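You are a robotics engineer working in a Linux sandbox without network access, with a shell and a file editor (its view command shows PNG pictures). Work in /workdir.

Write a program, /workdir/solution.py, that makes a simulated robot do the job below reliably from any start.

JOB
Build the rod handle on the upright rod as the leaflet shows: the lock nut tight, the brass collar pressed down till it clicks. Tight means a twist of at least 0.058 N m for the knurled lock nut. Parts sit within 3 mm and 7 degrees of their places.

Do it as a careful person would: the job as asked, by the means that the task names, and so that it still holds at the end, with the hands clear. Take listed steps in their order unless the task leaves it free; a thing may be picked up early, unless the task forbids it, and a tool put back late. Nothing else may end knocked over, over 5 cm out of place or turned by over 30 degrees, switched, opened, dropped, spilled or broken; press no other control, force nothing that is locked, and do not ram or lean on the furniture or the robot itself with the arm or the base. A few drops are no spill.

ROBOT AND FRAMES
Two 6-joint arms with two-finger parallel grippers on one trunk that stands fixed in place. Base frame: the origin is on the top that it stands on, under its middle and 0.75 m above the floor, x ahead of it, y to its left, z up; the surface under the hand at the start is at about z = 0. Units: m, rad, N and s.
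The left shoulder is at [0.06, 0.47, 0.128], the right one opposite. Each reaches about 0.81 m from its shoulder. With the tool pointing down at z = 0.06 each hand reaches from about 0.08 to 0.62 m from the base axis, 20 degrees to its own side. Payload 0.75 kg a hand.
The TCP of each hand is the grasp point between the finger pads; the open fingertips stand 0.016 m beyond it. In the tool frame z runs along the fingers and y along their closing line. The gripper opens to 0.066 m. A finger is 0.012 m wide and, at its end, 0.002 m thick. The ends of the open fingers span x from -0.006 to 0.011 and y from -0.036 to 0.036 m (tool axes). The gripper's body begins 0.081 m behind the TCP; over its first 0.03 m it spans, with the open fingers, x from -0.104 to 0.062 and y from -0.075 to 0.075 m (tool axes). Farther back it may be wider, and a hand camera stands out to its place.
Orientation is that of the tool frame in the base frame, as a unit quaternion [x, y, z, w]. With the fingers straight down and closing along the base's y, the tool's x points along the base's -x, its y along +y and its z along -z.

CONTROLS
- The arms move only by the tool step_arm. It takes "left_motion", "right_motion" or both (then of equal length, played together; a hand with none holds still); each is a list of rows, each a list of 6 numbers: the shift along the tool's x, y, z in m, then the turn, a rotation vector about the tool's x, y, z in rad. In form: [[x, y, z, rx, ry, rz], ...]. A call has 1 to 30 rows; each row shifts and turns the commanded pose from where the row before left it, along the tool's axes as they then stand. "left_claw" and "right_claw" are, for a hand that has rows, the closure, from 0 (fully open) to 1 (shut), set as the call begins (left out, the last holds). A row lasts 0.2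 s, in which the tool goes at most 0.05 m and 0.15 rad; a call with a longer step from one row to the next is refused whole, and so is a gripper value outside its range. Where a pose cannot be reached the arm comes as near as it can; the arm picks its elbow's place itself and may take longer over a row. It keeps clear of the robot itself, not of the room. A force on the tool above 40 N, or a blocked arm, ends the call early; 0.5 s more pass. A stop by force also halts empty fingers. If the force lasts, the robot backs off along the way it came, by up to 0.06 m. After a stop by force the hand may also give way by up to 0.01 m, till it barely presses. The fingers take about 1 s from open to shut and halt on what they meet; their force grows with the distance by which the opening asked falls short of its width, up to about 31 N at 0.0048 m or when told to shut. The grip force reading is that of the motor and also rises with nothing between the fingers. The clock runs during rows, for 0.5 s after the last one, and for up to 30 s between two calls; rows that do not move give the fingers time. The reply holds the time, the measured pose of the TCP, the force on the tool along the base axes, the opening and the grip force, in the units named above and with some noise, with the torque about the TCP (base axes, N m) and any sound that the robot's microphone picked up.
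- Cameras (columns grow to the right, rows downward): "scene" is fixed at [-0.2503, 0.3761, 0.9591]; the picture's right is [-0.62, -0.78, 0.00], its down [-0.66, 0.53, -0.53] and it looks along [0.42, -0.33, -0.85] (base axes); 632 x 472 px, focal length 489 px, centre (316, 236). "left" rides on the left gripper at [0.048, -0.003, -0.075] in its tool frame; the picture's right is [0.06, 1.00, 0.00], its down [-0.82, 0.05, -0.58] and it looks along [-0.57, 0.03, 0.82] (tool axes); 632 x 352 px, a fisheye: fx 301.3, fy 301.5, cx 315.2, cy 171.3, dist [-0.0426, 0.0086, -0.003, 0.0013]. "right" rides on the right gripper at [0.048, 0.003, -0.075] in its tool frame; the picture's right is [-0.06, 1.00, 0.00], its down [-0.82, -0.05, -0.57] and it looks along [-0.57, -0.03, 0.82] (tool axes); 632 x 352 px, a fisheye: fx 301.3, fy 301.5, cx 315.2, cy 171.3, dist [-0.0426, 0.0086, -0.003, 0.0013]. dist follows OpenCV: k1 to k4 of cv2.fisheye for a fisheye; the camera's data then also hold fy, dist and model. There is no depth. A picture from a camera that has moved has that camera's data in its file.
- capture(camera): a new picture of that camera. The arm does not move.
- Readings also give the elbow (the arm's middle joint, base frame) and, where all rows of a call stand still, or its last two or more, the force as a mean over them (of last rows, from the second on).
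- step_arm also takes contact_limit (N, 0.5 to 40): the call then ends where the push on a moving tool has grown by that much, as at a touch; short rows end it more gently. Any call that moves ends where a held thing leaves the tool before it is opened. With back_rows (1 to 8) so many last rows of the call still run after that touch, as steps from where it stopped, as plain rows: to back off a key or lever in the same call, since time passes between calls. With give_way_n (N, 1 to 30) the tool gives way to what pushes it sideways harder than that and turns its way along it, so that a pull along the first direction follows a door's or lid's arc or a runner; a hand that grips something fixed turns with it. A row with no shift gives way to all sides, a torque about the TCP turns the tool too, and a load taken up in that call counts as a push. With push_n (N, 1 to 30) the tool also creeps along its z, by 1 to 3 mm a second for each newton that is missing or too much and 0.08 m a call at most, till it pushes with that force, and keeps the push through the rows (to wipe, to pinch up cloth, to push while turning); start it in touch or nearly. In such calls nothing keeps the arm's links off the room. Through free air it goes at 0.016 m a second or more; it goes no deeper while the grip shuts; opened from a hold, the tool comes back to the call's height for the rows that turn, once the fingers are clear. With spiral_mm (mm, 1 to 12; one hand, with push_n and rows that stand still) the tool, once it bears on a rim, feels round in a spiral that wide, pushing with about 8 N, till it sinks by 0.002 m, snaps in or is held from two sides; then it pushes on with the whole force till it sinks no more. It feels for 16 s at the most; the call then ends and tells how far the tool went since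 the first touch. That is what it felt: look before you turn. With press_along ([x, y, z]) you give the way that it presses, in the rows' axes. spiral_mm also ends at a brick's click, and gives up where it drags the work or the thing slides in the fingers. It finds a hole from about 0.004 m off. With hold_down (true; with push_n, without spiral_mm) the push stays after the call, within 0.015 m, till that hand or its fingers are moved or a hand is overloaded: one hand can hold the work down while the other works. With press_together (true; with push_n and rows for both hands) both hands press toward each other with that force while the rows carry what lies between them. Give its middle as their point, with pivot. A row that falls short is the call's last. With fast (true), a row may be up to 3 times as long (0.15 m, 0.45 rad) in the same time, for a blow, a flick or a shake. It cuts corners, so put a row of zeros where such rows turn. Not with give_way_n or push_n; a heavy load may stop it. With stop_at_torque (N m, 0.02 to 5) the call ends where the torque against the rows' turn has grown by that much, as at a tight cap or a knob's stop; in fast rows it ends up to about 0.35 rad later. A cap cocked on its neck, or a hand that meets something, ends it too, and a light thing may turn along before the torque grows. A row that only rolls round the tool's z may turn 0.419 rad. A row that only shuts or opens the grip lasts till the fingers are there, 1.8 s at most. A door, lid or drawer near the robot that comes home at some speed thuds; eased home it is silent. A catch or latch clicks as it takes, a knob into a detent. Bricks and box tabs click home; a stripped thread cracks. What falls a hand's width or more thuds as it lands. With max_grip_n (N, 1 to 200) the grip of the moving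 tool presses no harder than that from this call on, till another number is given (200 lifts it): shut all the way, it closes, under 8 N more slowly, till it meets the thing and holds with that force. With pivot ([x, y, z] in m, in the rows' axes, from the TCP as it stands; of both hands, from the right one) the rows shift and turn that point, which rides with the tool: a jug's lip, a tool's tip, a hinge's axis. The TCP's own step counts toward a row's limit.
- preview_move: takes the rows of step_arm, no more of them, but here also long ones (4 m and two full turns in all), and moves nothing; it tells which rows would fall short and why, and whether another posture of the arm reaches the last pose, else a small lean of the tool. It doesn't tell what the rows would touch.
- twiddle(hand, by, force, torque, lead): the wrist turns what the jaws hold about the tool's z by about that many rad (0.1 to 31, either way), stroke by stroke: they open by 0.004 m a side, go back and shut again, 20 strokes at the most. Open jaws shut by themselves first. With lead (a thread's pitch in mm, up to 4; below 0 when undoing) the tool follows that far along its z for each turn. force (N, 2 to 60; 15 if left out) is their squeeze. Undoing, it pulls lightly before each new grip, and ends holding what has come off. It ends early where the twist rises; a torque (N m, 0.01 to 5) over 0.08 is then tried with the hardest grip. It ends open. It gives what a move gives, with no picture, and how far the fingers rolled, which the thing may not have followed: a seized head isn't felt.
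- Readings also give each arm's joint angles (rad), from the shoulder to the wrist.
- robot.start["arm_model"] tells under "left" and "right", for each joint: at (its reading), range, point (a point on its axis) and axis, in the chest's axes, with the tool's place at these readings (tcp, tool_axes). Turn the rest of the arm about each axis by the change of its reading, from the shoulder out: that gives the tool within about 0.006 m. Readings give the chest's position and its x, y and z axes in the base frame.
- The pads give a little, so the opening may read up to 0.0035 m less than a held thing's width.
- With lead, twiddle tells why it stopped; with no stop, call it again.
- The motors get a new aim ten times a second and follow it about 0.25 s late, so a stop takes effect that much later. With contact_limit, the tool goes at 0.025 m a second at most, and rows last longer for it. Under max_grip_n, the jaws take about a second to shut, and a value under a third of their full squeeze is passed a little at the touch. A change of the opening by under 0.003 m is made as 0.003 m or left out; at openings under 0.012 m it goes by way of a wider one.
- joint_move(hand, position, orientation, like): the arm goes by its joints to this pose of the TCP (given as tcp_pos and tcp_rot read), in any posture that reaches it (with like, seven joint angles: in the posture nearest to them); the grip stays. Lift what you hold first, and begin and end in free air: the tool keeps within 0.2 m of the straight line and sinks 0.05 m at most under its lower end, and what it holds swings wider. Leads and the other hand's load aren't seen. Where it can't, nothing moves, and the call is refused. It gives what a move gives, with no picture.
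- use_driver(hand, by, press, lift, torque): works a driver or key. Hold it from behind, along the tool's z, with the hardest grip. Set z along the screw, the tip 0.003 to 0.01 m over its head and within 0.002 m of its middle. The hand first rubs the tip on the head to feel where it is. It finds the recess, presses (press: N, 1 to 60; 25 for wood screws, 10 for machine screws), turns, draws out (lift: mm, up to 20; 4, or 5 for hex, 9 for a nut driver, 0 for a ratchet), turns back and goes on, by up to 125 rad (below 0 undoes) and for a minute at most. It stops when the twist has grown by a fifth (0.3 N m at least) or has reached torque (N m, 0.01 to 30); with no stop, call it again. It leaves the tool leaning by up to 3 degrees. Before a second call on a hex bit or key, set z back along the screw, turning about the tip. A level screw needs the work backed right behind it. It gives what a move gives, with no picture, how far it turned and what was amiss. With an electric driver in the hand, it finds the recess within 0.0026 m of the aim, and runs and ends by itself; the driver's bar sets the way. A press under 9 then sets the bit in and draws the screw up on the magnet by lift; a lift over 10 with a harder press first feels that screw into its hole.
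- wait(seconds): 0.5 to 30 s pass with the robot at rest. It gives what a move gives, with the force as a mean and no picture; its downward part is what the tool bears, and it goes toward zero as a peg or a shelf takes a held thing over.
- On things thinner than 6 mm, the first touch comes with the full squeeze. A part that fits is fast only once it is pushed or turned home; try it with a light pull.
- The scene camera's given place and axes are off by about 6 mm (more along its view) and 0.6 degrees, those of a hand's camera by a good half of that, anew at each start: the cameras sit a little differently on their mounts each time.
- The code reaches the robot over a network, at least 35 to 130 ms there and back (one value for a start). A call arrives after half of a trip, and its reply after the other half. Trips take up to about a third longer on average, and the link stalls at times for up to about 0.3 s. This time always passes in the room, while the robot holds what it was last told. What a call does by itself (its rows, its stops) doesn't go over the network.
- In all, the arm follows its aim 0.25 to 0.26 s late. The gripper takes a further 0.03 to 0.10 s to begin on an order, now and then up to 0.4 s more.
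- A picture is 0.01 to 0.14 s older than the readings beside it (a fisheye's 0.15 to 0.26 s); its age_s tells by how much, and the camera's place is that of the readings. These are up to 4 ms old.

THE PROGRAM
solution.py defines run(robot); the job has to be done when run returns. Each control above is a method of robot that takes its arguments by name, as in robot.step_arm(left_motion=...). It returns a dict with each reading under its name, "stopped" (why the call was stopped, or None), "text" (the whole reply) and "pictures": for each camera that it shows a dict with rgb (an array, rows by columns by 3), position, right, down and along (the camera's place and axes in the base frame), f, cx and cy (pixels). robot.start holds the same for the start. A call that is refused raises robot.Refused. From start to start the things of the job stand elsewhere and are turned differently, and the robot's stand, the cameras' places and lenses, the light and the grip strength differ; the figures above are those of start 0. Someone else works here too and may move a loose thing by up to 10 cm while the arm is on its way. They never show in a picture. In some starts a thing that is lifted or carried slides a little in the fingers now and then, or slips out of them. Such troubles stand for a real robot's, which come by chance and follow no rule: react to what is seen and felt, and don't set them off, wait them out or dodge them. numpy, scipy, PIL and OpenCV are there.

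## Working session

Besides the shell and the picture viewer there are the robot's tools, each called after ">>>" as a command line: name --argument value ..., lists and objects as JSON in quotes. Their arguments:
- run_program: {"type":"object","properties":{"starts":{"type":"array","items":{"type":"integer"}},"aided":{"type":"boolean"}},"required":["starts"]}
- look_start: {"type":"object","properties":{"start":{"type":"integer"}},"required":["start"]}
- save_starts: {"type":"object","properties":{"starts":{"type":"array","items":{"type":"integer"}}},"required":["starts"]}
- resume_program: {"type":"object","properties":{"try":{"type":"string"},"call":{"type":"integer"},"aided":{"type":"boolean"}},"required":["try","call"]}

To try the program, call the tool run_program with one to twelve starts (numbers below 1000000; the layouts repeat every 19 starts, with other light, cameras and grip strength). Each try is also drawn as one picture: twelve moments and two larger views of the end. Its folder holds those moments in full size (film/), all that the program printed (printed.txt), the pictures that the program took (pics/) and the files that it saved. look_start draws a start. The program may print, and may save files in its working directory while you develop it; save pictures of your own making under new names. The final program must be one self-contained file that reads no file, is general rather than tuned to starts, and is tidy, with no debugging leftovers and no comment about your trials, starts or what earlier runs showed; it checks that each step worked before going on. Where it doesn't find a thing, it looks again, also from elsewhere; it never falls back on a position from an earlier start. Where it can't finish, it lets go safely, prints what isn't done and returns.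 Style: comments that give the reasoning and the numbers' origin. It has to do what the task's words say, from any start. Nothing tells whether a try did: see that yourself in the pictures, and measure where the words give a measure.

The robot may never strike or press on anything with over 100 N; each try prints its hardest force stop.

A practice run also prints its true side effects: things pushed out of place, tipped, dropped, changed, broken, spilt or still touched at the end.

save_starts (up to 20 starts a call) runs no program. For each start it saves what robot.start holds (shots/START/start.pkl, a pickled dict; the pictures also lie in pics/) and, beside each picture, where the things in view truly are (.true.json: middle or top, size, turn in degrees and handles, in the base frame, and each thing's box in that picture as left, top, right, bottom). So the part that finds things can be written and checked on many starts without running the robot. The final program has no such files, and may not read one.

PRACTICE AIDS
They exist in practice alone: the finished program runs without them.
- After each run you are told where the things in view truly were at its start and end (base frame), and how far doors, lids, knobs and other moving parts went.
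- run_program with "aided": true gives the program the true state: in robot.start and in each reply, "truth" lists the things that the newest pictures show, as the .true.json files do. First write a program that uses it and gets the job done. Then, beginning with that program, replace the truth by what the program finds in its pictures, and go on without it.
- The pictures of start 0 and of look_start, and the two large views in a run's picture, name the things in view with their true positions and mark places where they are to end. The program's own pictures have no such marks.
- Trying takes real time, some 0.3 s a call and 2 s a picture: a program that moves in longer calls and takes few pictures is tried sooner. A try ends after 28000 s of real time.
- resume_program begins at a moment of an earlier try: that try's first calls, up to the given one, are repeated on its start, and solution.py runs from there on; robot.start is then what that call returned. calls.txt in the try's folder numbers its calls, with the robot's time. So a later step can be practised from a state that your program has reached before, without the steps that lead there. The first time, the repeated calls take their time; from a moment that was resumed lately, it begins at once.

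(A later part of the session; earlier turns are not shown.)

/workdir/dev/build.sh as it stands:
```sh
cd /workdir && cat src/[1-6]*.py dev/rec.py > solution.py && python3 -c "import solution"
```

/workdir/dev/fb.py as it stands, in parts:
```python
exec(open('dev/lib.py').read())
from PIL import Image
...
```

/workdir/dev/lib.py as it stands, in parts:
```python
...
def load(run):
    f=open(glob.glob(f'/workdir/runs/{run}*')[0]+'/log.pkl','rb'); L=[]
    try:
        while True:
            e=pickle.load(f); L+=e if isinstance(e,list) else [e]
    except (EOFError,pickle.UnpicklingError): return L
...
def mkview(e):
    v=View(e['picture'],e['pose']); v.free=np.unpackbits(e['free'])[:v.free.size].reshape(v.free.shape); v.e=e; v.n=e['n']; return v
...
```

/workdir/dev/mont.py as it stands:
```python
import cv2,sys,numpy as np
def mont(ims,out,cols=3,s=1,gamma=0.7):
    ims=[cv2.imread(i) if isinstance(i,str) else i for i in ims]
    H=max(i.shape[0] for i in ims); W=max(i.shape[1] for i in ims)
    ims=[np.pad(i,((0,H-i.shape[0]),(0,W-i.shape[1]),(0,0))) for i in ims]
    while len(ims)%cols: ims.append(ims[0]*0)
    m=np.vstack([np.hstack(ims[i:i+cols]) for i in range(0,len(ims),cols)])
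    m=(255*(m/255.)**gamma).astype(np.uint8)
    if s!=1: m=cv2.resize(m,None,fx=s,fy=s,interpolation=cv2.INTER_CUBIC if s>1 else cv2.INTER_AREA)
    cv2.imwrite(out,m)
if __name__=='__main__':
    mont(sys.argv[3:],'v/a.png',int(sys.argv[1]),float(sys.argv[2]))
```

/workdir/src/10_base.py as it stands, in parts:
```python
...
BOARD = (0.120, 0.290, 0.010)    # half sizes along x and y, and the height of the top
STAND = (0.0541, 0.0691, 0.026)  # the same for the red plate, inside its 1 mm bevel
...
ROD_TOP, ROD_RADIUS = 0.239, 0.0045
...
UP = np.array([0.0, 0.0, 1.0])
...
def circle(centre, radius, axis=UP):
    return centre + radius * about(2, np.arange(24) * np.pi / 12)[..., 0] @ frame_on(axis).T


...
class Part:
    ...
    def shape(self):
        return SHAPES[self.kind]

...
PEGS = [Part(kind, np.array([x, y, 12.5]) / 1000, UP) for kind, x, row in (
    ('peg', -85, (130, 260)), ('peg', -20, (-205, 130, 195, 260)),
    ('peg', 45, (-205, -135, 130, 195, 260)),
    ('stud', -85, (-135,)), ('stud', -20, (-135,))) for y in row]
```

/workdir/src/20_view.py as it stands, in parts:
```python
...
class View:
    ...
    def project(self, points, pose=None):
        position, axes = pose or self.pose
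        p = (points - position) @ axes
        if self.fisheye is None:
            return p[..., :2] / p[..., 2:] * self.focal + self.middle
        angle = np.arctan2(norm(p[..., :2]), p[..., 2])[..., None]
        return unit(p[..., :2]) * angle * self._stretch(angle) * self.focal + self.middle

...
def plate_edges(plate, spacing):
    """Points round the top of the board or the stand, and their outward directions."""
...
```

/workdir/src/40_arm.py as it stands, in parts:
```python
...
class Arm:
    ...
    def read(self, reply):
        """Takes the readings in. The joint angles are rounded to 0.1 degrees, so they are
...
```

View /workdir/runs/034_start110/film.png

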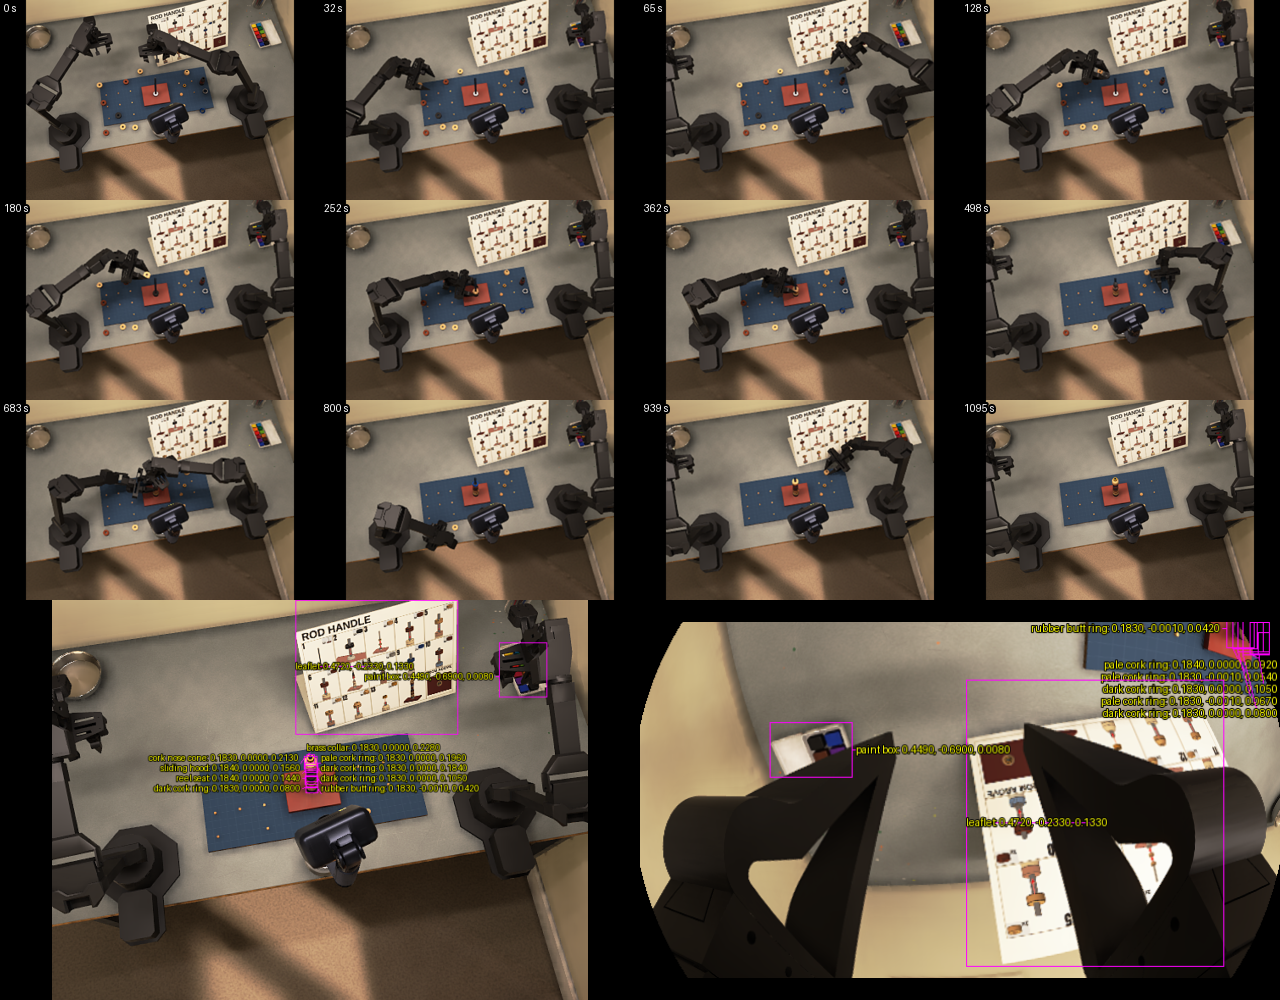

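```bash
cd /workdir; ls runs/034_start111; sed -n '60,140p' runs/034_start111/calls.txt | cut -c1-200; ls runs/034_start111/pics | grep png | sed -n '20,60p' | tr '\n' ' '
```

```text
calls.txt
film
film.png
pics
printed.txt
solution.py
60 95.7 s wait
61 95.7 s capture
62 97.2 s step_arm
63 98.2 s wait
64 98.3 s capture
65 107.7 s step_arm
66 108.5 s step_arm
67 109.5 s wait
68 109.5 s capture
69 111.0 s step_arm
70 111.7 s step_arm
71 112.8 s wait
72 112.8 s capture
73 114.0 s step_arm
74 114.8 s step_arm
75 115.5 s step_arm
76 116.3 s step_arm
77 117.0 s step_arm
78 117.8 s step_arm
79 118.5 s step_arm
80 120.3 s step_arm
81 121.8 s step_arm
82 122.9 s wait
83 122.9 s capture
84 130.4 s step_arm
85 133.1 s step_arm
86 134.2 s wait
87 134.2 s capture
88 135.2 s step_arm
89 136.3 s wait
90 136.3 s capture
91 137.8 s step_arm
92 138.5 s step_arm
93 139.3 s step_arm
94 140.1 s step_arm
95 140.8 s step_arm
96 141.6 s step_arm
97 142.3 s step_arm
98 143.1 s step_arm
99 144.1 s wait
100 144.2 s capture
101 145.1 s step_arm
102 146.3 s step_arm
103 147.3 s wait
104 147.3 s capture
105 148.2 s step_arm
106 148.9 s step_arm
107 149.7 s step_arm
108 150.5 s step_arm
109 151.2 s step_arm
110 152.0 s step_arm
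111 153.0 s step_arm
112 153.8 s step_arm
113 154.6 s step_arm
114 155.4 s step_arm
115 156.4 s wait
116 156.4 s capture
117 157.3 s step_arm
118 158.4 s step_arm
119 159.5 s wait
120 159.5 s capture
121 160.3 s step_arm
122 161.1 s step_arm
123 161.9 s step_arm
124 162.6 s step_arm
125 163.4 s step_arm
126 164.1 s step_arm
127 164.9 s step_arm
128 165.6 s step_arm
129 166.7 s wait
130 166.7 s capture
131 167.6 s step_arm
132 168.7 s step_arm
133 169.8 s wait
134 169.8 s capture
135 170.6 s step_arm
136 171.4 s step_arm
137 172.4 s step_arm
138 173.1 s step_arm
139 173.9 s step_arm
140 174.6 s step_arm
061_right.png 064_right.png 068_right.png 072_right.png 075_right.png 080_right.png 084_right.png 097_right.png 1005_left.png 1011_left.png 1015_right.png 1018_right.png 1021_right.png 1024_right.png 102_right.png 1030_right.png 1033_right.png 1036_right.png 1049_right.png 1055_right.png 1058_right.png 105_right.png 1061_right.png 1064_right.png 1068_right.png 1075_right.png 1078_right.png 1081_right.png 1088_right.png 1093_right.png 1096_right.png 1099_right.png 1106_right.png 116_right.png 121_right.png 134_right.png 138_right.png 149_right.png 154_right.png 167_right.png 171_right.png 
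```

```bash
cd /workdir; python3 - <<'E'
import cv2,glob,numpy as np
def pics(r): return sorted(glob.glob(f'runs/{r}/pics/*.png'),key=lambda p:int(p.split('/')[-1].split('_')[0]))
a=pics('034_start110')
b=['runs/034_start111/pics/%s_right.png'%n for n in ('097','102','105','116','121','134','138')]
ims=[cv2.imread(p) for p in [a[-3]]+b]
cv2.imwrite('v/a.png',np.vstack([np.hstack(ims[i:i+2]) for i in range(0,8,2)]))
E
```

```text
(no output)
```

View /workdir/v/a.png

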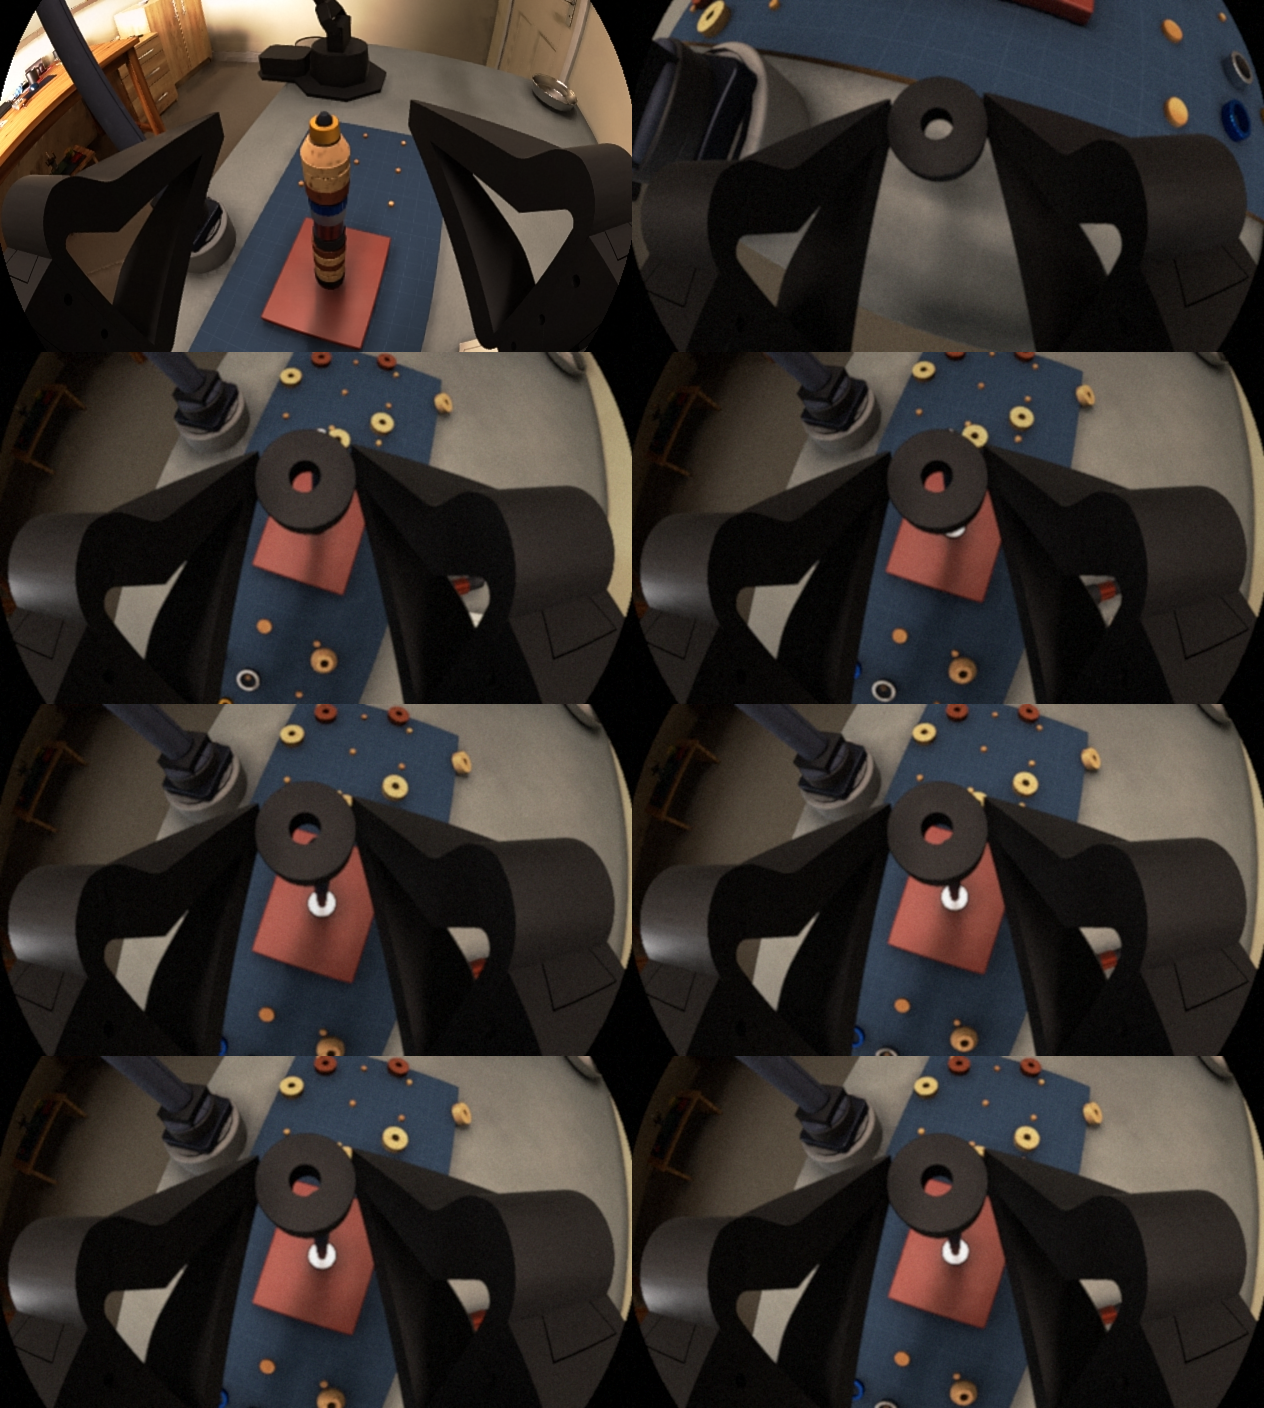

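```bash
cd /workdir; sh dev/build.sh; echo "only(0,1,2)" >> solution.py
```

```text
(no output)
```

>>> run_program --starts '[111,112]' --aided true

```text
start 111: the program ran to its end; ended at 767 s after 701 calls; force stops 0; side effects: none; picture: runs/035_start111/film.png
truly, at the start (base frame, m): rubber butt ring middle [0.03, -0.119, 0.006], turned -136.0 degrees; pale cork ring middle [0.176, 0.012, 0.016], turned 153.0 degrees; pale cork ring middle [0.309, 0.138, 0.014], turned 149.0 degrees; dark cork ring middle [0.208, 0.178, 0.016], turned 93.0 degrees; pale cork ring middle [0.225, 0.058, 0.016], turned 170.0 degrees; dark cork ring middle [0.112, 0.145, 0.016], turned 77.0 degrees; reel seat middle [0.386, -0.119, 0.012], turned 118.0 degrees; sliding hood middle [0.165, -0.305, 0.017], turned 73.0 degrees; dark cork ring middle [0.345, 0.001, 0.006], turned -21.0 degrees; pale cork ring middle [0.082, 0.094, 0.016], turned -41.0 degrees; cork nose cone middle [0.242, -0.252, 0.02], turned 11.0 degrees; knurled lock nut middle [0.118, -0.296, 0.016], turned 159.0 degrees; brass collar middle [0.147, -0.353, 0.015], turned -4.0 degrees; steel parts dish middle [0.629, 0.5, 0.021], turned 90.0 degrees; leaflet middle [0.511, -0.354, 0.133], turned -87.0 degrees; rod stand middle [0.183, -0.1, 0.125], turned -90.0 degrees
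truly, at the end (base frame, m): rubber butt ring middle [0.181, -0.099, 0.042], turned -151.0 degrees; pale cork ring middle [0.175, 0.013, 0.016], turned 153.0 degrees; pale cork ring middle [0.309, 0.138, 0.013], turned 151.0 degrees; dark cork ring middle [0.207, 0.179, 0.016], turned 93.0 degrees; pale cork ring middle [0.224, 0.059, 0.016], turned 170.0 degrees; dark cork ring middle [0.111, 0.146, 0.016], turned 77.0 degrees; reel seat middle [0.386, -0.119, 0.012], turned 118.0 degrees; sliding hood middle [0.164, -0.304, 0.017], turned 73.0 degrees; dark cork ring middle [0.345, 0.001, 0.006], turned -21.0 degrees; pale cork ring middle [0.081, 0.095, 0.016], turned -41.0 degrees; cork nose cone middle [0.241, -0.251, 0.02], turned 11.0 degrees; knurled lock nut middle [0.117, -0.295, 0.016], turned 159.0 degrees; brass collar middle [0.146, -0.352, 0.015], turned -4.0 degrees; leaflet middle [0.511, -0.354, 0.133], turned -87.0 degrees
Trying again: the rubber butt ring is no longer where it was
Trying again: the rubber butt ring does not go on
Trying again: the rubber butt ring does not go on
Trying again: the rubber butt ring does not go on
Trying again: the rubber butt ring does not go on
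The handle is built.

start 112: the program ran to its end; ended at 316 s after 242 calls; force stops 0; side effects: none; picture: runs/035_start112/film.png
truly, at the start (base frame, m): rubber butt ring middle [0.135, 0.107, 0.016], turned 116.0 degrees; pale cork ring middle [0.088, 0.228, 0.006], turned -139.0 degrees; pale cork ring middle [0.275, 0.023, 0.016], turned 116.0 degrees; dark cork ring middle [0.189, 0.086, 0.016], turned -45.0 degrees; pale cork ring middle [0.313, -0.143, 0.012], turned -109.0 degrees; dark cork ring middle [0.065, 0.109, 0.016], turned -142.0 degrees; reel seat middle [0.258, -0.233, 0.043], turned -7.0 degrees; sliding hood middle [0.08, -0.291, 0.017], turned -67.0 degrees; dark cork ring middle [0.272, 0.229, 0.006], turned -37.0 degrees; pale cork ring middle [0.163, 0.16, 0.016], turned -90.0 degrees; cork nose cone middle [0.328, -0.021, 0.01], turned -153.0 degrees; knurled lock nut middle [0.191, -0.287, 0.016], turned 103.0 degrees; brass collar middle [0.018, -0.175, 0.005], turned -174.0 degrees; leaflet middle [0.507, -0.374, 0.133], turned -97.0 degrees; rod stand middle [0.183, -0.1, 0.125], turned -90.0 degrees; rod work board middle [0.183, -0.1, 0.008], turned -90.0 degrees
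truly, at the end (base frame, m): rubber butt ring middle [0.183, -0.1, 0.042], turned -179.0 degrees; pale cork ring middle [0.088, 0.228, 0.006], turned -139.0 degrees; pale cork ring middle [0.275, 0.023, 0.016], turned 116.0 degrees; dark cork ring middle [0.189, 0.086, 0.016], turned -45.0 degrees; pale cork ring middle [0.313, -0.143, 0.012], turned -109.0 degrees; dark cork ring middle [0.065, 0.109, 0.016], turned -142.0 degrees; reel seat middle [0.258, -0.233, 0.043], turned -7.0 degrees; sliding hood middle [0.08, -0.291, 0.017], turned -67.0 degrees; dark cork ring middle [0.272, 0.229, 0.006], turned -37.0 degrees; pale cork ring middle [0.163, 0.16, 0.016], turned -90.0 degrees; cork nose cone middle [0.328, -0.021, 0.01], turned -153.0 degrees; knurled lock nut middle [0.191, -0.287, 0.016], turned 103.0 degrees; brass collar middle [0.018, -0.175, 0.005], turned -174.0 degrees; leaflet middle [0.507, -0.374, 0.133], turned -97.0 degrees
Trying again: the rubber butt ring does not go on
The handle is built.
```

```bash
cd /workdir; for n in 111 112; do echo == $n; grep "measure\|SINGLED\|Trouble:" runs/035_start$n/debug.txt | cut -c1-170 | awk '/Trouble|SINGLED/{c=0} c++<6'; done; sed -n '/measure/,$p' runs/035_start112/debug.txt | head -50 | cut -c1-150
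```

```text
== 111
[64 98s 147r]    SINGLED rubber [-148.2  -23.7    4.5] tilt 0.0 score 1.41 err [ 4.8 -4.7 -1.5] true tilt 0 yaw -136.0
<run_path>.Trouble: the rubber butt ring is no longer where it was
[76 124s 177r]    SINGLED rubber [-148.4  -23.5    4.3] tilt 0.0 score 1.75 err [ 4.6 -4.5 -1.7] true tilt 0 yaw -136.0
[91 147s 207r]    measure moved 1.2 lean 46 op 28.3 rubber [-155.6  -18.7   48.5] tilt 0.2 score 0.74 err [-0.6 -1.7 -3.5] true tilt 1 yaw -135.0
[95 159s 228r]    measure moved 0.4 lean 46 op 28.3 rubber [ 11.9 -36.2 274.9] tilt 1.6 score 0.70 err [ 6.9 -0.2 -0.1] true tilt 3 yaw -71.0
[98 161s 233r]    measure moved 0.0 lean 46 op 28.3 rubber [  9.3 -23.4 255.3] tilt 0.5 score 0.74 err [ 6.3 -0.4 -0.7] true tilt 1 yaw -72.0
[106 167s 250r]    measure moved 0.1 lean 46 op 28.3 rubber [ -0.4   1.1 244.1] tilt 0.8 score 0.71 err [ 5.6 -0.9 -0.9] true tilt 2 yaw -71.0
[110 170s 259r]    measure moved 0.2 lean 46 op 28.3 rubber [ -0.2   1.  257.9] tilt 0.5 score 0.69 err [ 5.8 -0.  -0.1] true tilt 2 yaw -72.0
<run_path>.Trouble: the rubber butt ring does not go on
[199 264s 464r]    SINGLED rubber [-152.3  -13.8    9.3] tilt 0.0 score 1.64 err [ 0.7 -0.8  3.3] true tilt 0 yaw -133.0
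[211 280s 489r]    measure moved 2.6 lean 42 op 29.4 rubber [-154.1  -14.4   50.6] tilt 0.6 score 0.68 err [ 0.9 -0.4  0.6] true tilt 0 yaw -132.0
[214 285s 499r]    measure moved 0.4 lean 42 op 29.4 rubber [ 10.1 -39.1 266.8] tilt 0.2 score 0.69 err [ 3.1 -1.1 -0.2] true tilt 1 yaw -125.0
[217 287s 504r]    measure moved 0.3 lean 42 op 29.4 rubber [  7.5 -23.9 253.9] tilt 0.8 score 0.67 err [ 3.5 -0.9 -0.1] true tilt 0 yaw -125.0
[226 294s 528r]    measure moved 0.2 lean 42 op 29.4 rubber [  1.8  -0.5 240.8] tilt 0.6 score 0.69 err [ 2.8 -0.5  0.8] true tilt 1 yaw -125.0
[230 297s 535r]    measure moved 0.3 lean 42 op 29.4 rubber [ -0.5   1.1 255.7] tilt 0.4 score 0.70 err [ 3.5 -0.9 -0.3] true tilt 1 yaw -125.0
<run_path>.Trouble: the rubber butt ring does not go on
[322 380s 724r]    SINGLED rubber [-153.9   -9.8    6.5] tilt 0.0 score 1.75 err [0.1 0.2 0.5] true tilt 0 yaw -149.0
[337 397s 747r]    measure moved 0.7 lean 42 op 28.3 rubber [-151.2   -8.9   51.2] tilt 0.3 score 0.71 err [1.8 0.1 0.2] true tilt 1 yaw -148.0
[340 402s 757r]    measure moved 1.9 lean 42 op 28.1 rubber [  9.2 -35.7 267. ] tilt 0.7 score 0.59 err [ 3.2 -1.7  1. ] true tilt 2 yaw -177.0
[343 404s 762r]    measure moved 0.8 lean 42 op 28.1 rubber [  9.3 -24.7 255.2] tilt 0.4 score 0.66 err [ 3.3 -0.7  0.2] true tilt 1 yaw -178.0
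[354 413s 788r]    measure moved 0.1 lean 42 op 28.1 rubber [  1.5   0.  241.5] tilt 0.5 score 0.60 err [ 1.5 -1.  -0.5] true tilt 1 yaw -178.0
[358 416s 797r]    measure moved 0.3 lean 42 op 28.1 rubber [  2.2  -0.2 258.9] tilt 0.4 score 0.65 err [ 2.2 -1.2 -0.1] true tilt 1 yaw -178.0
<run_path>.Trouble: the rubber butt ring does not go on
[453 502s 1012r]    SINGLED rubber [-153.5   -7.3    6.7] tilt 0.0 score 1.72 err [-0.5 -0.3  0.7] true tilt 0 yaw -148.0
[468 525s 1049r]    measure moved 0.6 lean 45 op 29.6 rubber [-158.9   -5.3   48.9] tilt 0.4 score 0.68 err [-3.9 -0.3 -0.1] true tilt 1 yaw -147.0
[472 536s 1075r]    measure moved 0.4 lean 45 op 28.3 rubber [ 12.5 -33.1 270.8] tilt 2.0 score 0.64 err [ 2.5 -1.1 -0.2] true tilt 3 yaw -108.0
[475 538s 1081r]    measure moved 0.1 lean 45 op 28.3 rubber [  9.8 -23.6 253.9] tilt 0.2 score 0.70 err [ 1.8 -1.6 -0.1] true tilt 1 yaw -108.0
[484 545s 1107r]    measure moved 0.2 lean 45 op 28.3 rubber [  1.5  -0.2 241.2] tilt 0.3 score 0.65 err [ 1.5 -0.2  0.2] true tilt 1 yaw -108.0
[488 548s 1118r]    measure moved 0.1 lean 45 op 28.3 rubber [  0.5  -0.1 255.9] tilt 0.4 score 0.67 err [ 2.5 -0.1 -0.1] true tilt 1 yaw -107.0
<run_path>.Trouble: the rubber butt ring does not go on
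[585 648s 1361r]    SINGLED rubber [-154.1   -6.9    7.8] tilt 0.0 score 1.78 err [-0.1  0.1  1.8] true tilt 0 yaw -166.0
[598 669s 1385r]    measure moved 1.4 lean 45 op 29.4 rubber [-159.    -7.2   46.9] tilt 0.1 score 0.72 err [-3.  -0.2 -1.1] true tilt 0 yaw -167.0
[602 681s 1411r]    measure moved 0.2 lean 45 op 28.1 rubber [ 13.3 -31.1 270.1] tilt 2.0 score 0.66 err [ 2.3 -0.1  0.1] true tilt 3 yaw -142.0
[605 683s 1416r]    measure moved 0.3 lean 45 op 28.1 rubber [  7.9 -23.6 256.5] tilt 0.9 score 0.69 err [ 1.9 -0.6 -0.5] true tilt 1 yaw -142.0
[617 693s 1442r]    measure moved 0.1 lean 45 op 28.1 rubber [  1.6  -0.3 234.2] tilt 0.8 score 0.68 err [ 1.6 -0.3  0.2] true tilt 1 yaw -142.0
[621 696s 1452r]    measure moved 0.0 lean 45 op 28.1 rubber [ -0.9  -0.4 263.1] tilt 0.3 score 0.67 err [ 2.1 -0.4 -0.9] true tilt 1 yaw -142.0
== 112
[65 114s 160r]    SINGLED rubber [-52.7 207.8  17.6] tilt 0.0 score 1.27 err [-4.7  0.8  1.6] true tilt 0 yaw 116.0
[81 132s 185r]    measure moved 0.6 lean 45 op 29.0 rubber [-49.  208.5  58.3] tilt 0.4 score 0.71 err [1.  0.5 1.3] true tilt 1 yaw 116.0
[84 136s 194r]    measure moved 0.4 lean 45 op 29.0 rubber [ 12.5  34.3 263.9] tilt 0.6 score 0.73 err [-3.5  2.3 -0.1] true tilt 0 yaw -178.0
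[87 138s 199r]    measure moved 0.1 lean 45 op 29.0 rubber [ 10.   24.7 262.7] tilt 0.9 score 0.75 err [-3.   2.7 -0.3] true tilt 1 yaw -177.0
[95 145s 218r]    measure moved 0.1 lean 45 op 29.0 rubber [ -2.   -0.2 242.2] tilt 0.5 score 0.74 err [-3.   1.8 -0.8] true tilt 0 yaw -178.0
[99 148s 226r]    measure moved 0.1 lean 45 op 29.0 rubber [  0.1  -0.8 259.3] tilt 0.3 score 0.72 err [-2.9  2.2 -0.7] true tilt 1 yaw -177.0
<run_path>.Trouble: the rubber butt ring does not go on
[201 265s 448r]    SINGLED rubber [-49.3 207.   15.3] tilt 0.0 score 1.61 err [-1.3  1.  -0.7] true tilt 0 yaw 115.0
[216 284s 488r]    measure moved 0.9 lean 45 op 29.6 rubber [-48.9 207.7  58.3] tilt 0.6 score 0.73 err [-0.9  1.7 -0.7] true tilt 0 yaw 115.0
[219 287s 496r]    measure moved 0.3 lean 45 op 29.6 rubber [ 11.6  33.4 264.2] tilt 0.3 score 0.74 err [-1.4  1.4  0.2] true tilt 0 yaw 154.0
[222 289s 501r]    measure moved 0.1 lean 45 op 29.6 rubber [  7.8  23.5 248.8] tilt 1.0 score 0.73 err [-2.2  1.5  0.8] true tilt 1 yaw 155.0
[234 300s 522r]    measure moved 0.1 lean 45 op 29.6 rubber [ -1.3   1.1 229.8] tilt 0.3 score 0.69 err [-1.3  1.1 -0.2] true tilt 0 yaw 155.0
[81 132s 185r]    measure moved 0.6 lean 45 op 29.0 rubber [-49.  208.5  58.3] tilt 0.4 score 0.71 err [1.  0.5 1.3] true tilt 1 yaw 116.0
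[84 136s 194r]    look left matches 152 corr [ 0.9 -1.3  0.7] [-0.12 -0.08 -0.1 ]
[84 136s 194r]    measure moved 0.4 lean 45 op 29.0 rubber [ 12.5  34.3 263.9] tilt 0.6 score 0.73 err [-3.5  2.3 -0.1] true tilt 0 yaw -178.0
[87 138s 199r]    look left matches 169 corr [ 1.1 -1.4  0.4] [-0.04 -0.06 -0.13]
[87 138s 199r]    measure moved 0.1 lean 45 op 29.0 rubber [ 10.   24.7 262.7] tilt 0.9 score 0.75 err [-3.   2.7 -0.3] true tilt 1 yaw -177.0
[88 140s 202r]       foot [  0.1  -1.  243.9] [-5.3, 15.0, -6.8]
[89 140s 203r]       foot [ -0.5  -0.5 240.7] [-1.1, -1.6, 3.1]
[89 140s 203r]    settle  0.6 [-0.5 -0.5 -1.3]
[90 141s 205r]       foot [ -1.5   0.  236.7] [6.7, -14.3, 6.5]
[91 142s 207r]       foot [ -1.7  -0.2 236.7] [7.9, -13.6, 8.8]
[92 143s 211r]       foot [ -1.9  -0.4 236.4] [3.3, -3.7, 14.3]
[93 144s 213r]       foot [ -1.8  -0.4 236.3] [-5.4, 11.8, 0.8]
[95 145s 218r]    look left matches 183 corr [ 0.8 -0.9  0.1] [-0.03  0.08 -0.02]
[95 145s 218r]    measure moved 0.1 lean 45 op 29.0 rubber [ -2.   -0.2 242.2] tilt 0.5 score 0.74 err [-3.   1.8 -0.8] true tilt 0 yaw -178.0
[97 147s 222r]       foot [  0.6  -0.5 253. ] [-6.4, 15.8, -8.0]
[99 148s 226r]    look left matches 186 corr [ 0.2 -0.9  0.3] [-0.01  0.12 -0.11]
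[99 148s 226r]    measure moved 0.1 lean 45 op 29.0 rubber [  0.1  -0.8 259.3] tilt 0.3 score 0.72 err [-2.9  2.2 -0.7] true tilt 1 yaw -177.0
[100 149s 228r]       foot [ -0.3  -1.4 247.6] [6.0, -14.3, 6.3]
[101 150s 229r]       foot [  1.6   0.3 241.8] [0.5, 0.0, 3.1]
[102 151s 231r]       foot [ -0.4  -0.6 239.4] [-5.3, 13.9, -4.4]
[103 152s 232r]       foot [ -1.8  -0.6 239.9] [3.7, -14.1, 2.9]
[104 152s 234r]       foot [ -1.7  -0.1 240. ] [3.9, -11.6, 1.2]
[105 153s 235r]       foot [  0.4  -0.4 239.2] [7.1, -18.1, 4.4]
[106 154s 236r]       foot [  0.4  -0.8 242. ] [-1.6, 1.0, -6.9]
[107 155s 238r]    settle  4.1 [ 0.7 -1.2  0.7]
[108 156s 239r]       foot [  0.5   0.3 238.6] [8.4, -17.9, 4.9]
[109 157s 241r]       foot [  0.2  -0.1 238.5] [9.1, -16.8, 7.1]
[110 158s 243r]       foot [  0.2  -0.2 238.5] [5.0, -7.6, 10.9]
[111 158s 246r]       foot [  0.1  -0.2 238.4] [-6.3, 15.8, -5.9]
[113 160s 251r]    look left matches 176 corr [ 0.7 -0.8  0.2] [ 0.02  0.05 -0.05]
[113 160s 251r]    measure moved 0.0 lean 45 op 29.0 rubber [  0.7  -0.2 244.4] tilt 0.2 score 0.72 err [-2.3  1.8 -0.6] true tilt 0 yaw -178.0
[115 161s 254r]       foot [  0.   -0.2 249.5] [1.2, -2.0, 0.4]
[117 162s 258r]    look left matches 179 corr [ 0.6 -0.8  0. ] [ 0.01  0.04 -0.06]
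[117 162s 258r]    measure moved 0.1 lean 45 op 29.0 rubber [  0.2  -0.4 256.1] tilt 0.6 score 0.73 err [-2.8  1.6 -0.9] true tilt 0 yaw -178.0
[118 164s 259r]       foot [  1.4   0.9 241.7] [-0.3, 3.1, 2.5]
[119 164s 261r]       foot [  1.3   0.3 240.3] [-3.8, 9.2, -1.9]
[119 164s 261r]    settle  0.6 [ 0.5  0.3 -1.7]
[120 165s 262r]       foot [  1.1  -1.2 238.5] [7.9, -15.0, 7.0]
[121 166s 264r]       foot [  1.2  -1.2 238.5] [4.7, -9.7, 4.0]
[122 167s 266r]       foot [  1.2  -1.2 238.3] [3.8, -3.7, 10.3]
[123 168s 269r]       foot [  1.1  -1.2 238.3] [1.4, -2.0, 9.1]
[125 169s 274r]    look left matches 172 corr [ 0.8 -0.7  0.1] [ 0.05  0.03 -0.05]
[125 169s 274r]    measure moved 0.0 lean 44 op 29.0 rubber [  1.3  -1.  244.4] tilt 0.4 score 0.72 err [-2.7  2.  -0.6] true tilt 0 yaw -178.0
[127 171s 278r]       foot [  2.5  -2.  247.7] [-4.3, 11.2, -3.3]
[129 172s 281r]    look left matches 175 corr [ 0.5 -0.6  0.4] [ 0.05  0.08 -0.06]
[129 172s 281r]    measure moved 0.1 lean 44 op 29.0 rubber [  2.2  -2.2 253.8] tilt 0.5 score 0.75 err [-2.8  1.8 -0.2] true tilt 1 yaw -178.0
[130 173s 282r]       foot [  2.    0.3 238.8] [7.8, -18.2, 5.4]
[131 174s 283r]       foot [ -0.1   0.3 244. ] [0.4, -2.5, -6.5]
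[132 174s 285r]       foot [ -1.2   2.1 240.6] [7.3, -18.8, 3.8]
[133 176s 286r]       foot [  0.2   2.8 240.7] [3.2, -8.2, -1.1]
```

```bash
cd /workdir; for n in 111 112; do echo == $n; grep " look " runs/035_start$n/debug.txt | cut -c1-110 | head -30; done
cat > dev/ov.py <<'E'
exec(open('dev/lib.py').read())
def overlay(v,s=1.0,pose=None):
    im=cv2.resize(np.asarray(v.e['picture']['rgb'])[...,::-1].astype(np.uint8),None,fx=s,fy=s,interpolation=cv2.INTER_CUBIC)
    P=[plate_edges(BOARD,0.012)[0],plate_edges(STAND,0.008)[0],np.array([p.foot+UP*p.shape.height for p in PEGS]),np.outer(np.linspace(0.036,ROD_TOP,15),UP)]
    for x in v.project(np.vstack(P),pose): cv2.circle(im,tuple(np.round(((x+.5)*s-.5)*8).astype(int).tolist()),7,(0,255,0),-1,cv2.LINE_AA,3)
    cv2.putText(im,f"{v.n} {v.e['arm']} {v.e['matches']}",(5,15),0,0.5,(0,255,255))
    return im
if len(sys.argv)>2:
    V={e['n']:mkview(e) for e in load(sys.argv[1]) if e['call']=='view' and str(e['n']) in sys.argv[2:]}
    ims=[overlay(V[int(n)]) for n in sys.argv[2:]]
    cv2.imwrite('v/a.png',np.vstack([np.hstack(ims[i:i+2]) for i in range(0,len(ims),2)]))
E
```

```text
== 111
[6 10s 12r]    look left matches 433 corr [-12.7  -4.1   2.4] [-0.38 -2.55 -1.48]
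[9 14s 17r]    look left matches 322 corr [ 3.9  3.2 -0.3] [-0.16  0.64  0.02]
[12 16s 22r]    look left matches 298 corr [ 1.1  1.7 -1. ] [-0.21  0.16  0.01]
[15 19s 26r]    look left matches 236 corr [ 0.6 -1.4 -0.5] [ 0.29  0.15 -0.12]
[18 22s 31r]    look left matches 73 corr [0.  0.2 0.1] [ 0.04 -0.02 -0.02]
[21 25s 35r]    look left matches 116 corr [ 0.7  0.1 -0.4] [0.03 0.1  0.09]
[24 28s 39r]    look left matches 125 corr [-0.2  0.6  0.1] [ 0.04 -0.02 -0.08]
[27 30s 43r]    look left matches 234 corr [-0.3 -0.2  0.1] [ 0.01 -0.03  0.  ]
[30 33s 48r]    look left matches 324 corr [-0.7  0.1  0.2] [ 0.02 -0.09  0.03]
[34 41s 56r]    look right matches 280 corr [  6.7   3.3 -11. ] [-1.45 -3.17  0.29]
[37 45s 61r]    look right matches 234 corr [-5.4  4.3 -1.1] [ 0.78 -0.08  0.89]
[40 48s 65r]    look right matches 235 corr [-8.4 -0.6 -0.9] [-0.28 -1.54 -0.04]
[43 50s 69r]    look right matches 129 corr [ 0.  -1.7 -0.3] [-0.61 -0.21 -0.31]
[46 56s 76r]    look right matches 208 corr [-6.8  0.2 -4.9] [-0.62 -0.52  0.19]
[49 59s 80r]    look right matches 196 corr [-3.7 -1.1 -2.3] [-0.13 -0.43  0.03]
[52 62s 84r]    look right matches 133 corr [-1.3 -0.3 -0.7] [-0.15 -0.28  0.15]
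[55 64s 88r]    look right matches 194 corr [-1.9  0.1  1.1] [ 0.05  0.04 -0.07]
[58 67s 94r]    look right matches 184 corr [-1.4  0.2  3.8] [0.72 0.07 0.07]
[61 96s 139r]    look right matches 0 corr [0. 0. 0.] [-0.  0. -0.]
[64 98s 143r]    look right matches 4 corr [-0.7  0.5 -0.3] [0.05 0.06 0.03]
[68 111s 159r]    look right matches 14 corr [-0.2  0.5 -0.4] [ 0.15  0.06 -0.05]
[73 122s 171r]    look right matches 2 corr [ 0.1 -0.1 -0.1] [-0.02 -0.   -0.02]
[76 124s 175r]    look right matches 2 corr [0.1 0.1 0.2] [ 0.03  0.01 -0.03]
[80 137s 189r]    look right matches 27 corr [-0.2  2.1 -0.6] [0.13 0.04 0.02]
[84 140s 194r]    look right matches 17 corr [-0.1  2.2 -0.8] [0.12 0.06 0.13]
[91 147s 207r]    look right matches 40 corr [-0.4  2.  -0.6] [0.13 0.04 0.04]
[95 159s 228r]    look right matches 145 corr [-0.4 -0.1  2.4] [ 0.24 -0.01 -0.03]
[98 161s 233r]    look right matches 141 corr [-0.5 -0.1  1.5] [ 0.18 -0.   -0.02]
[106 167s 250r]    look right matches 146 corr [-1.  -0.4  1.3] [0.2  0.05 0.  ]
[110 170s 259r]    look right matches 144 corr [-0.3 -0.3  1.1] [ 0.11 -0.05 -0.03]
== 112
[6 12s 14r]    look left matches 269 corr [ 4.5 -3.8 -5.3] [ 2.2  -0.12  1.43]
[9 16s 18r]    look left matches 341 corr [ 13.5 -10.6   1.6] [1.48 0.44 0.77]
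[12 19s 23r]    look left matches 285 corr [ 7.2  3.5 -1. ] [-0.02  0.03  0.33]
[15 21s 27r]    look left matches 215 corr [ 4.9 -1.4 -2.7] [0.21 0.37 0.41]
[18 25s 32r]    look left matches 63 corr [-0.8 -3.4 -1.9] [-0.4  0.   0.4]
[21 28s 36r]    look left matches 69 corr [-1.3  1.  -1.8] [0.15 0.14 0.01]
[24 31s 40r]    look left matches 122 corr [ 4.1 -1.5  0.1] [-0.15 -0.22  0.23]
[27 34s 44r]    look left matches 129 corr [ 1.8 -2.  -5.5] [ 0.63  0.18 -0.05]
[30 37s 49r]    look left matches 263 corr [ 3.  -1.6 -1.3] [0.57 0.35 0.27]
[34 45s 57r]    look right matches 402 corr [  8.3 -13.   -3.6] [-1.98 -1.99  1.55]
[37 49s 63r]    look right matches 354 corr [-3.  -0.7 -1.4] [-0.08 -0.35  0.16]
[40 52s 67r]    look right matches 276 corr [ 0.4 -0.5 -0. ] [0.23 0.14 0.01]
[43 55s 71r]    look right matches 191 corr [0.1 0.7 1.2] [ 0.06  0.17 -0.13]
[46 60s 78r]    look right matches 247 corr [ 1.3  0.7 -1.7] [0.03 0.22 0.02]
[49 63s 82r]    look right matches 297 corr [ 0.3 -0.3 -0.2] [-0.08  0.14  0.02]
[52 66s 87r]    look right matches 151 corr [0.4 0.1 0.3] [ 0.14 -0.04 -0.06]
[55 69s 92r]    look right matches 249 corr [-0.2 -0.1 -1.5] [-0.14  0.03  0.09]
[58 72s 97r]    look right matches 351 corr [-0.2 -0.5 -0.2] [-0.1  -0.06 -0.12]
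[62 110s 152r]    look left matches 53 corr [0.9 0.  0.5] [-0.01 -0.07  0.07]
[65 114s 157r]    look left matches 94 corr [-0.9  0.5  1. ] [0.27 0.11 0.34]
[68 119s 165r]    look left matches 82 corr [0.2 0.1 1.1] [0.17 0.09 0.53]
[72 122s 169r]    look left matches 84 corr [ 0.8 -0.4  1.2] [0.17 0.1  0.48]
[81 132s 185r]    look left matches 103 corr [ 0.6 -0.1  0.8] [0.03 0.11 0.39]
[84 136s 194r]    look left matches 152 corr [ 0.9 -1.3  0.7] [-0.12 -0.08 -0.1 ]
[87 138s 199r]    look left matches 169 corr [ 1.1 -1.4  0.4] [-0.04 -0.06 -0.13]
[95 145s 218r]    look left matches 183 corr [ 0.8 -0.9  0.1] [-0.03  0.08 -0.02]
[99 148s 226r]    look left matches 186 corr [ 0.2 -0.9  0.3] [-0.01  0.12 -0.11]
[113 160s 251r]    look left matches 176 corr [ 0.7 -0.8  0.2] [ 0.02  0.05 -0.05]
[117 162s 258r]    look left matches 179 corr [ 0.6 -0.8  0. ] [ 0.01  0.04 -0.06]
[125 169s 274r]    look left matches 172 corr [ 0.8 -0.7  0.1] [ 0.05  0.03 -0.05]
```

```bash
cd /workdir; python3 dev/ov.py 035_start111 34 37 40 58; mv v/a.png v/b.png; python3 dev/ov.py 035_start112 6 9 12 30; python3 -c "
import cv2,numpy as np; cv2.imwrite('v/a.png',np.vstack([cv2.imread('v/b.png'),cv2.imread('v/a.png')]))"
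```

```text
(no output)
```

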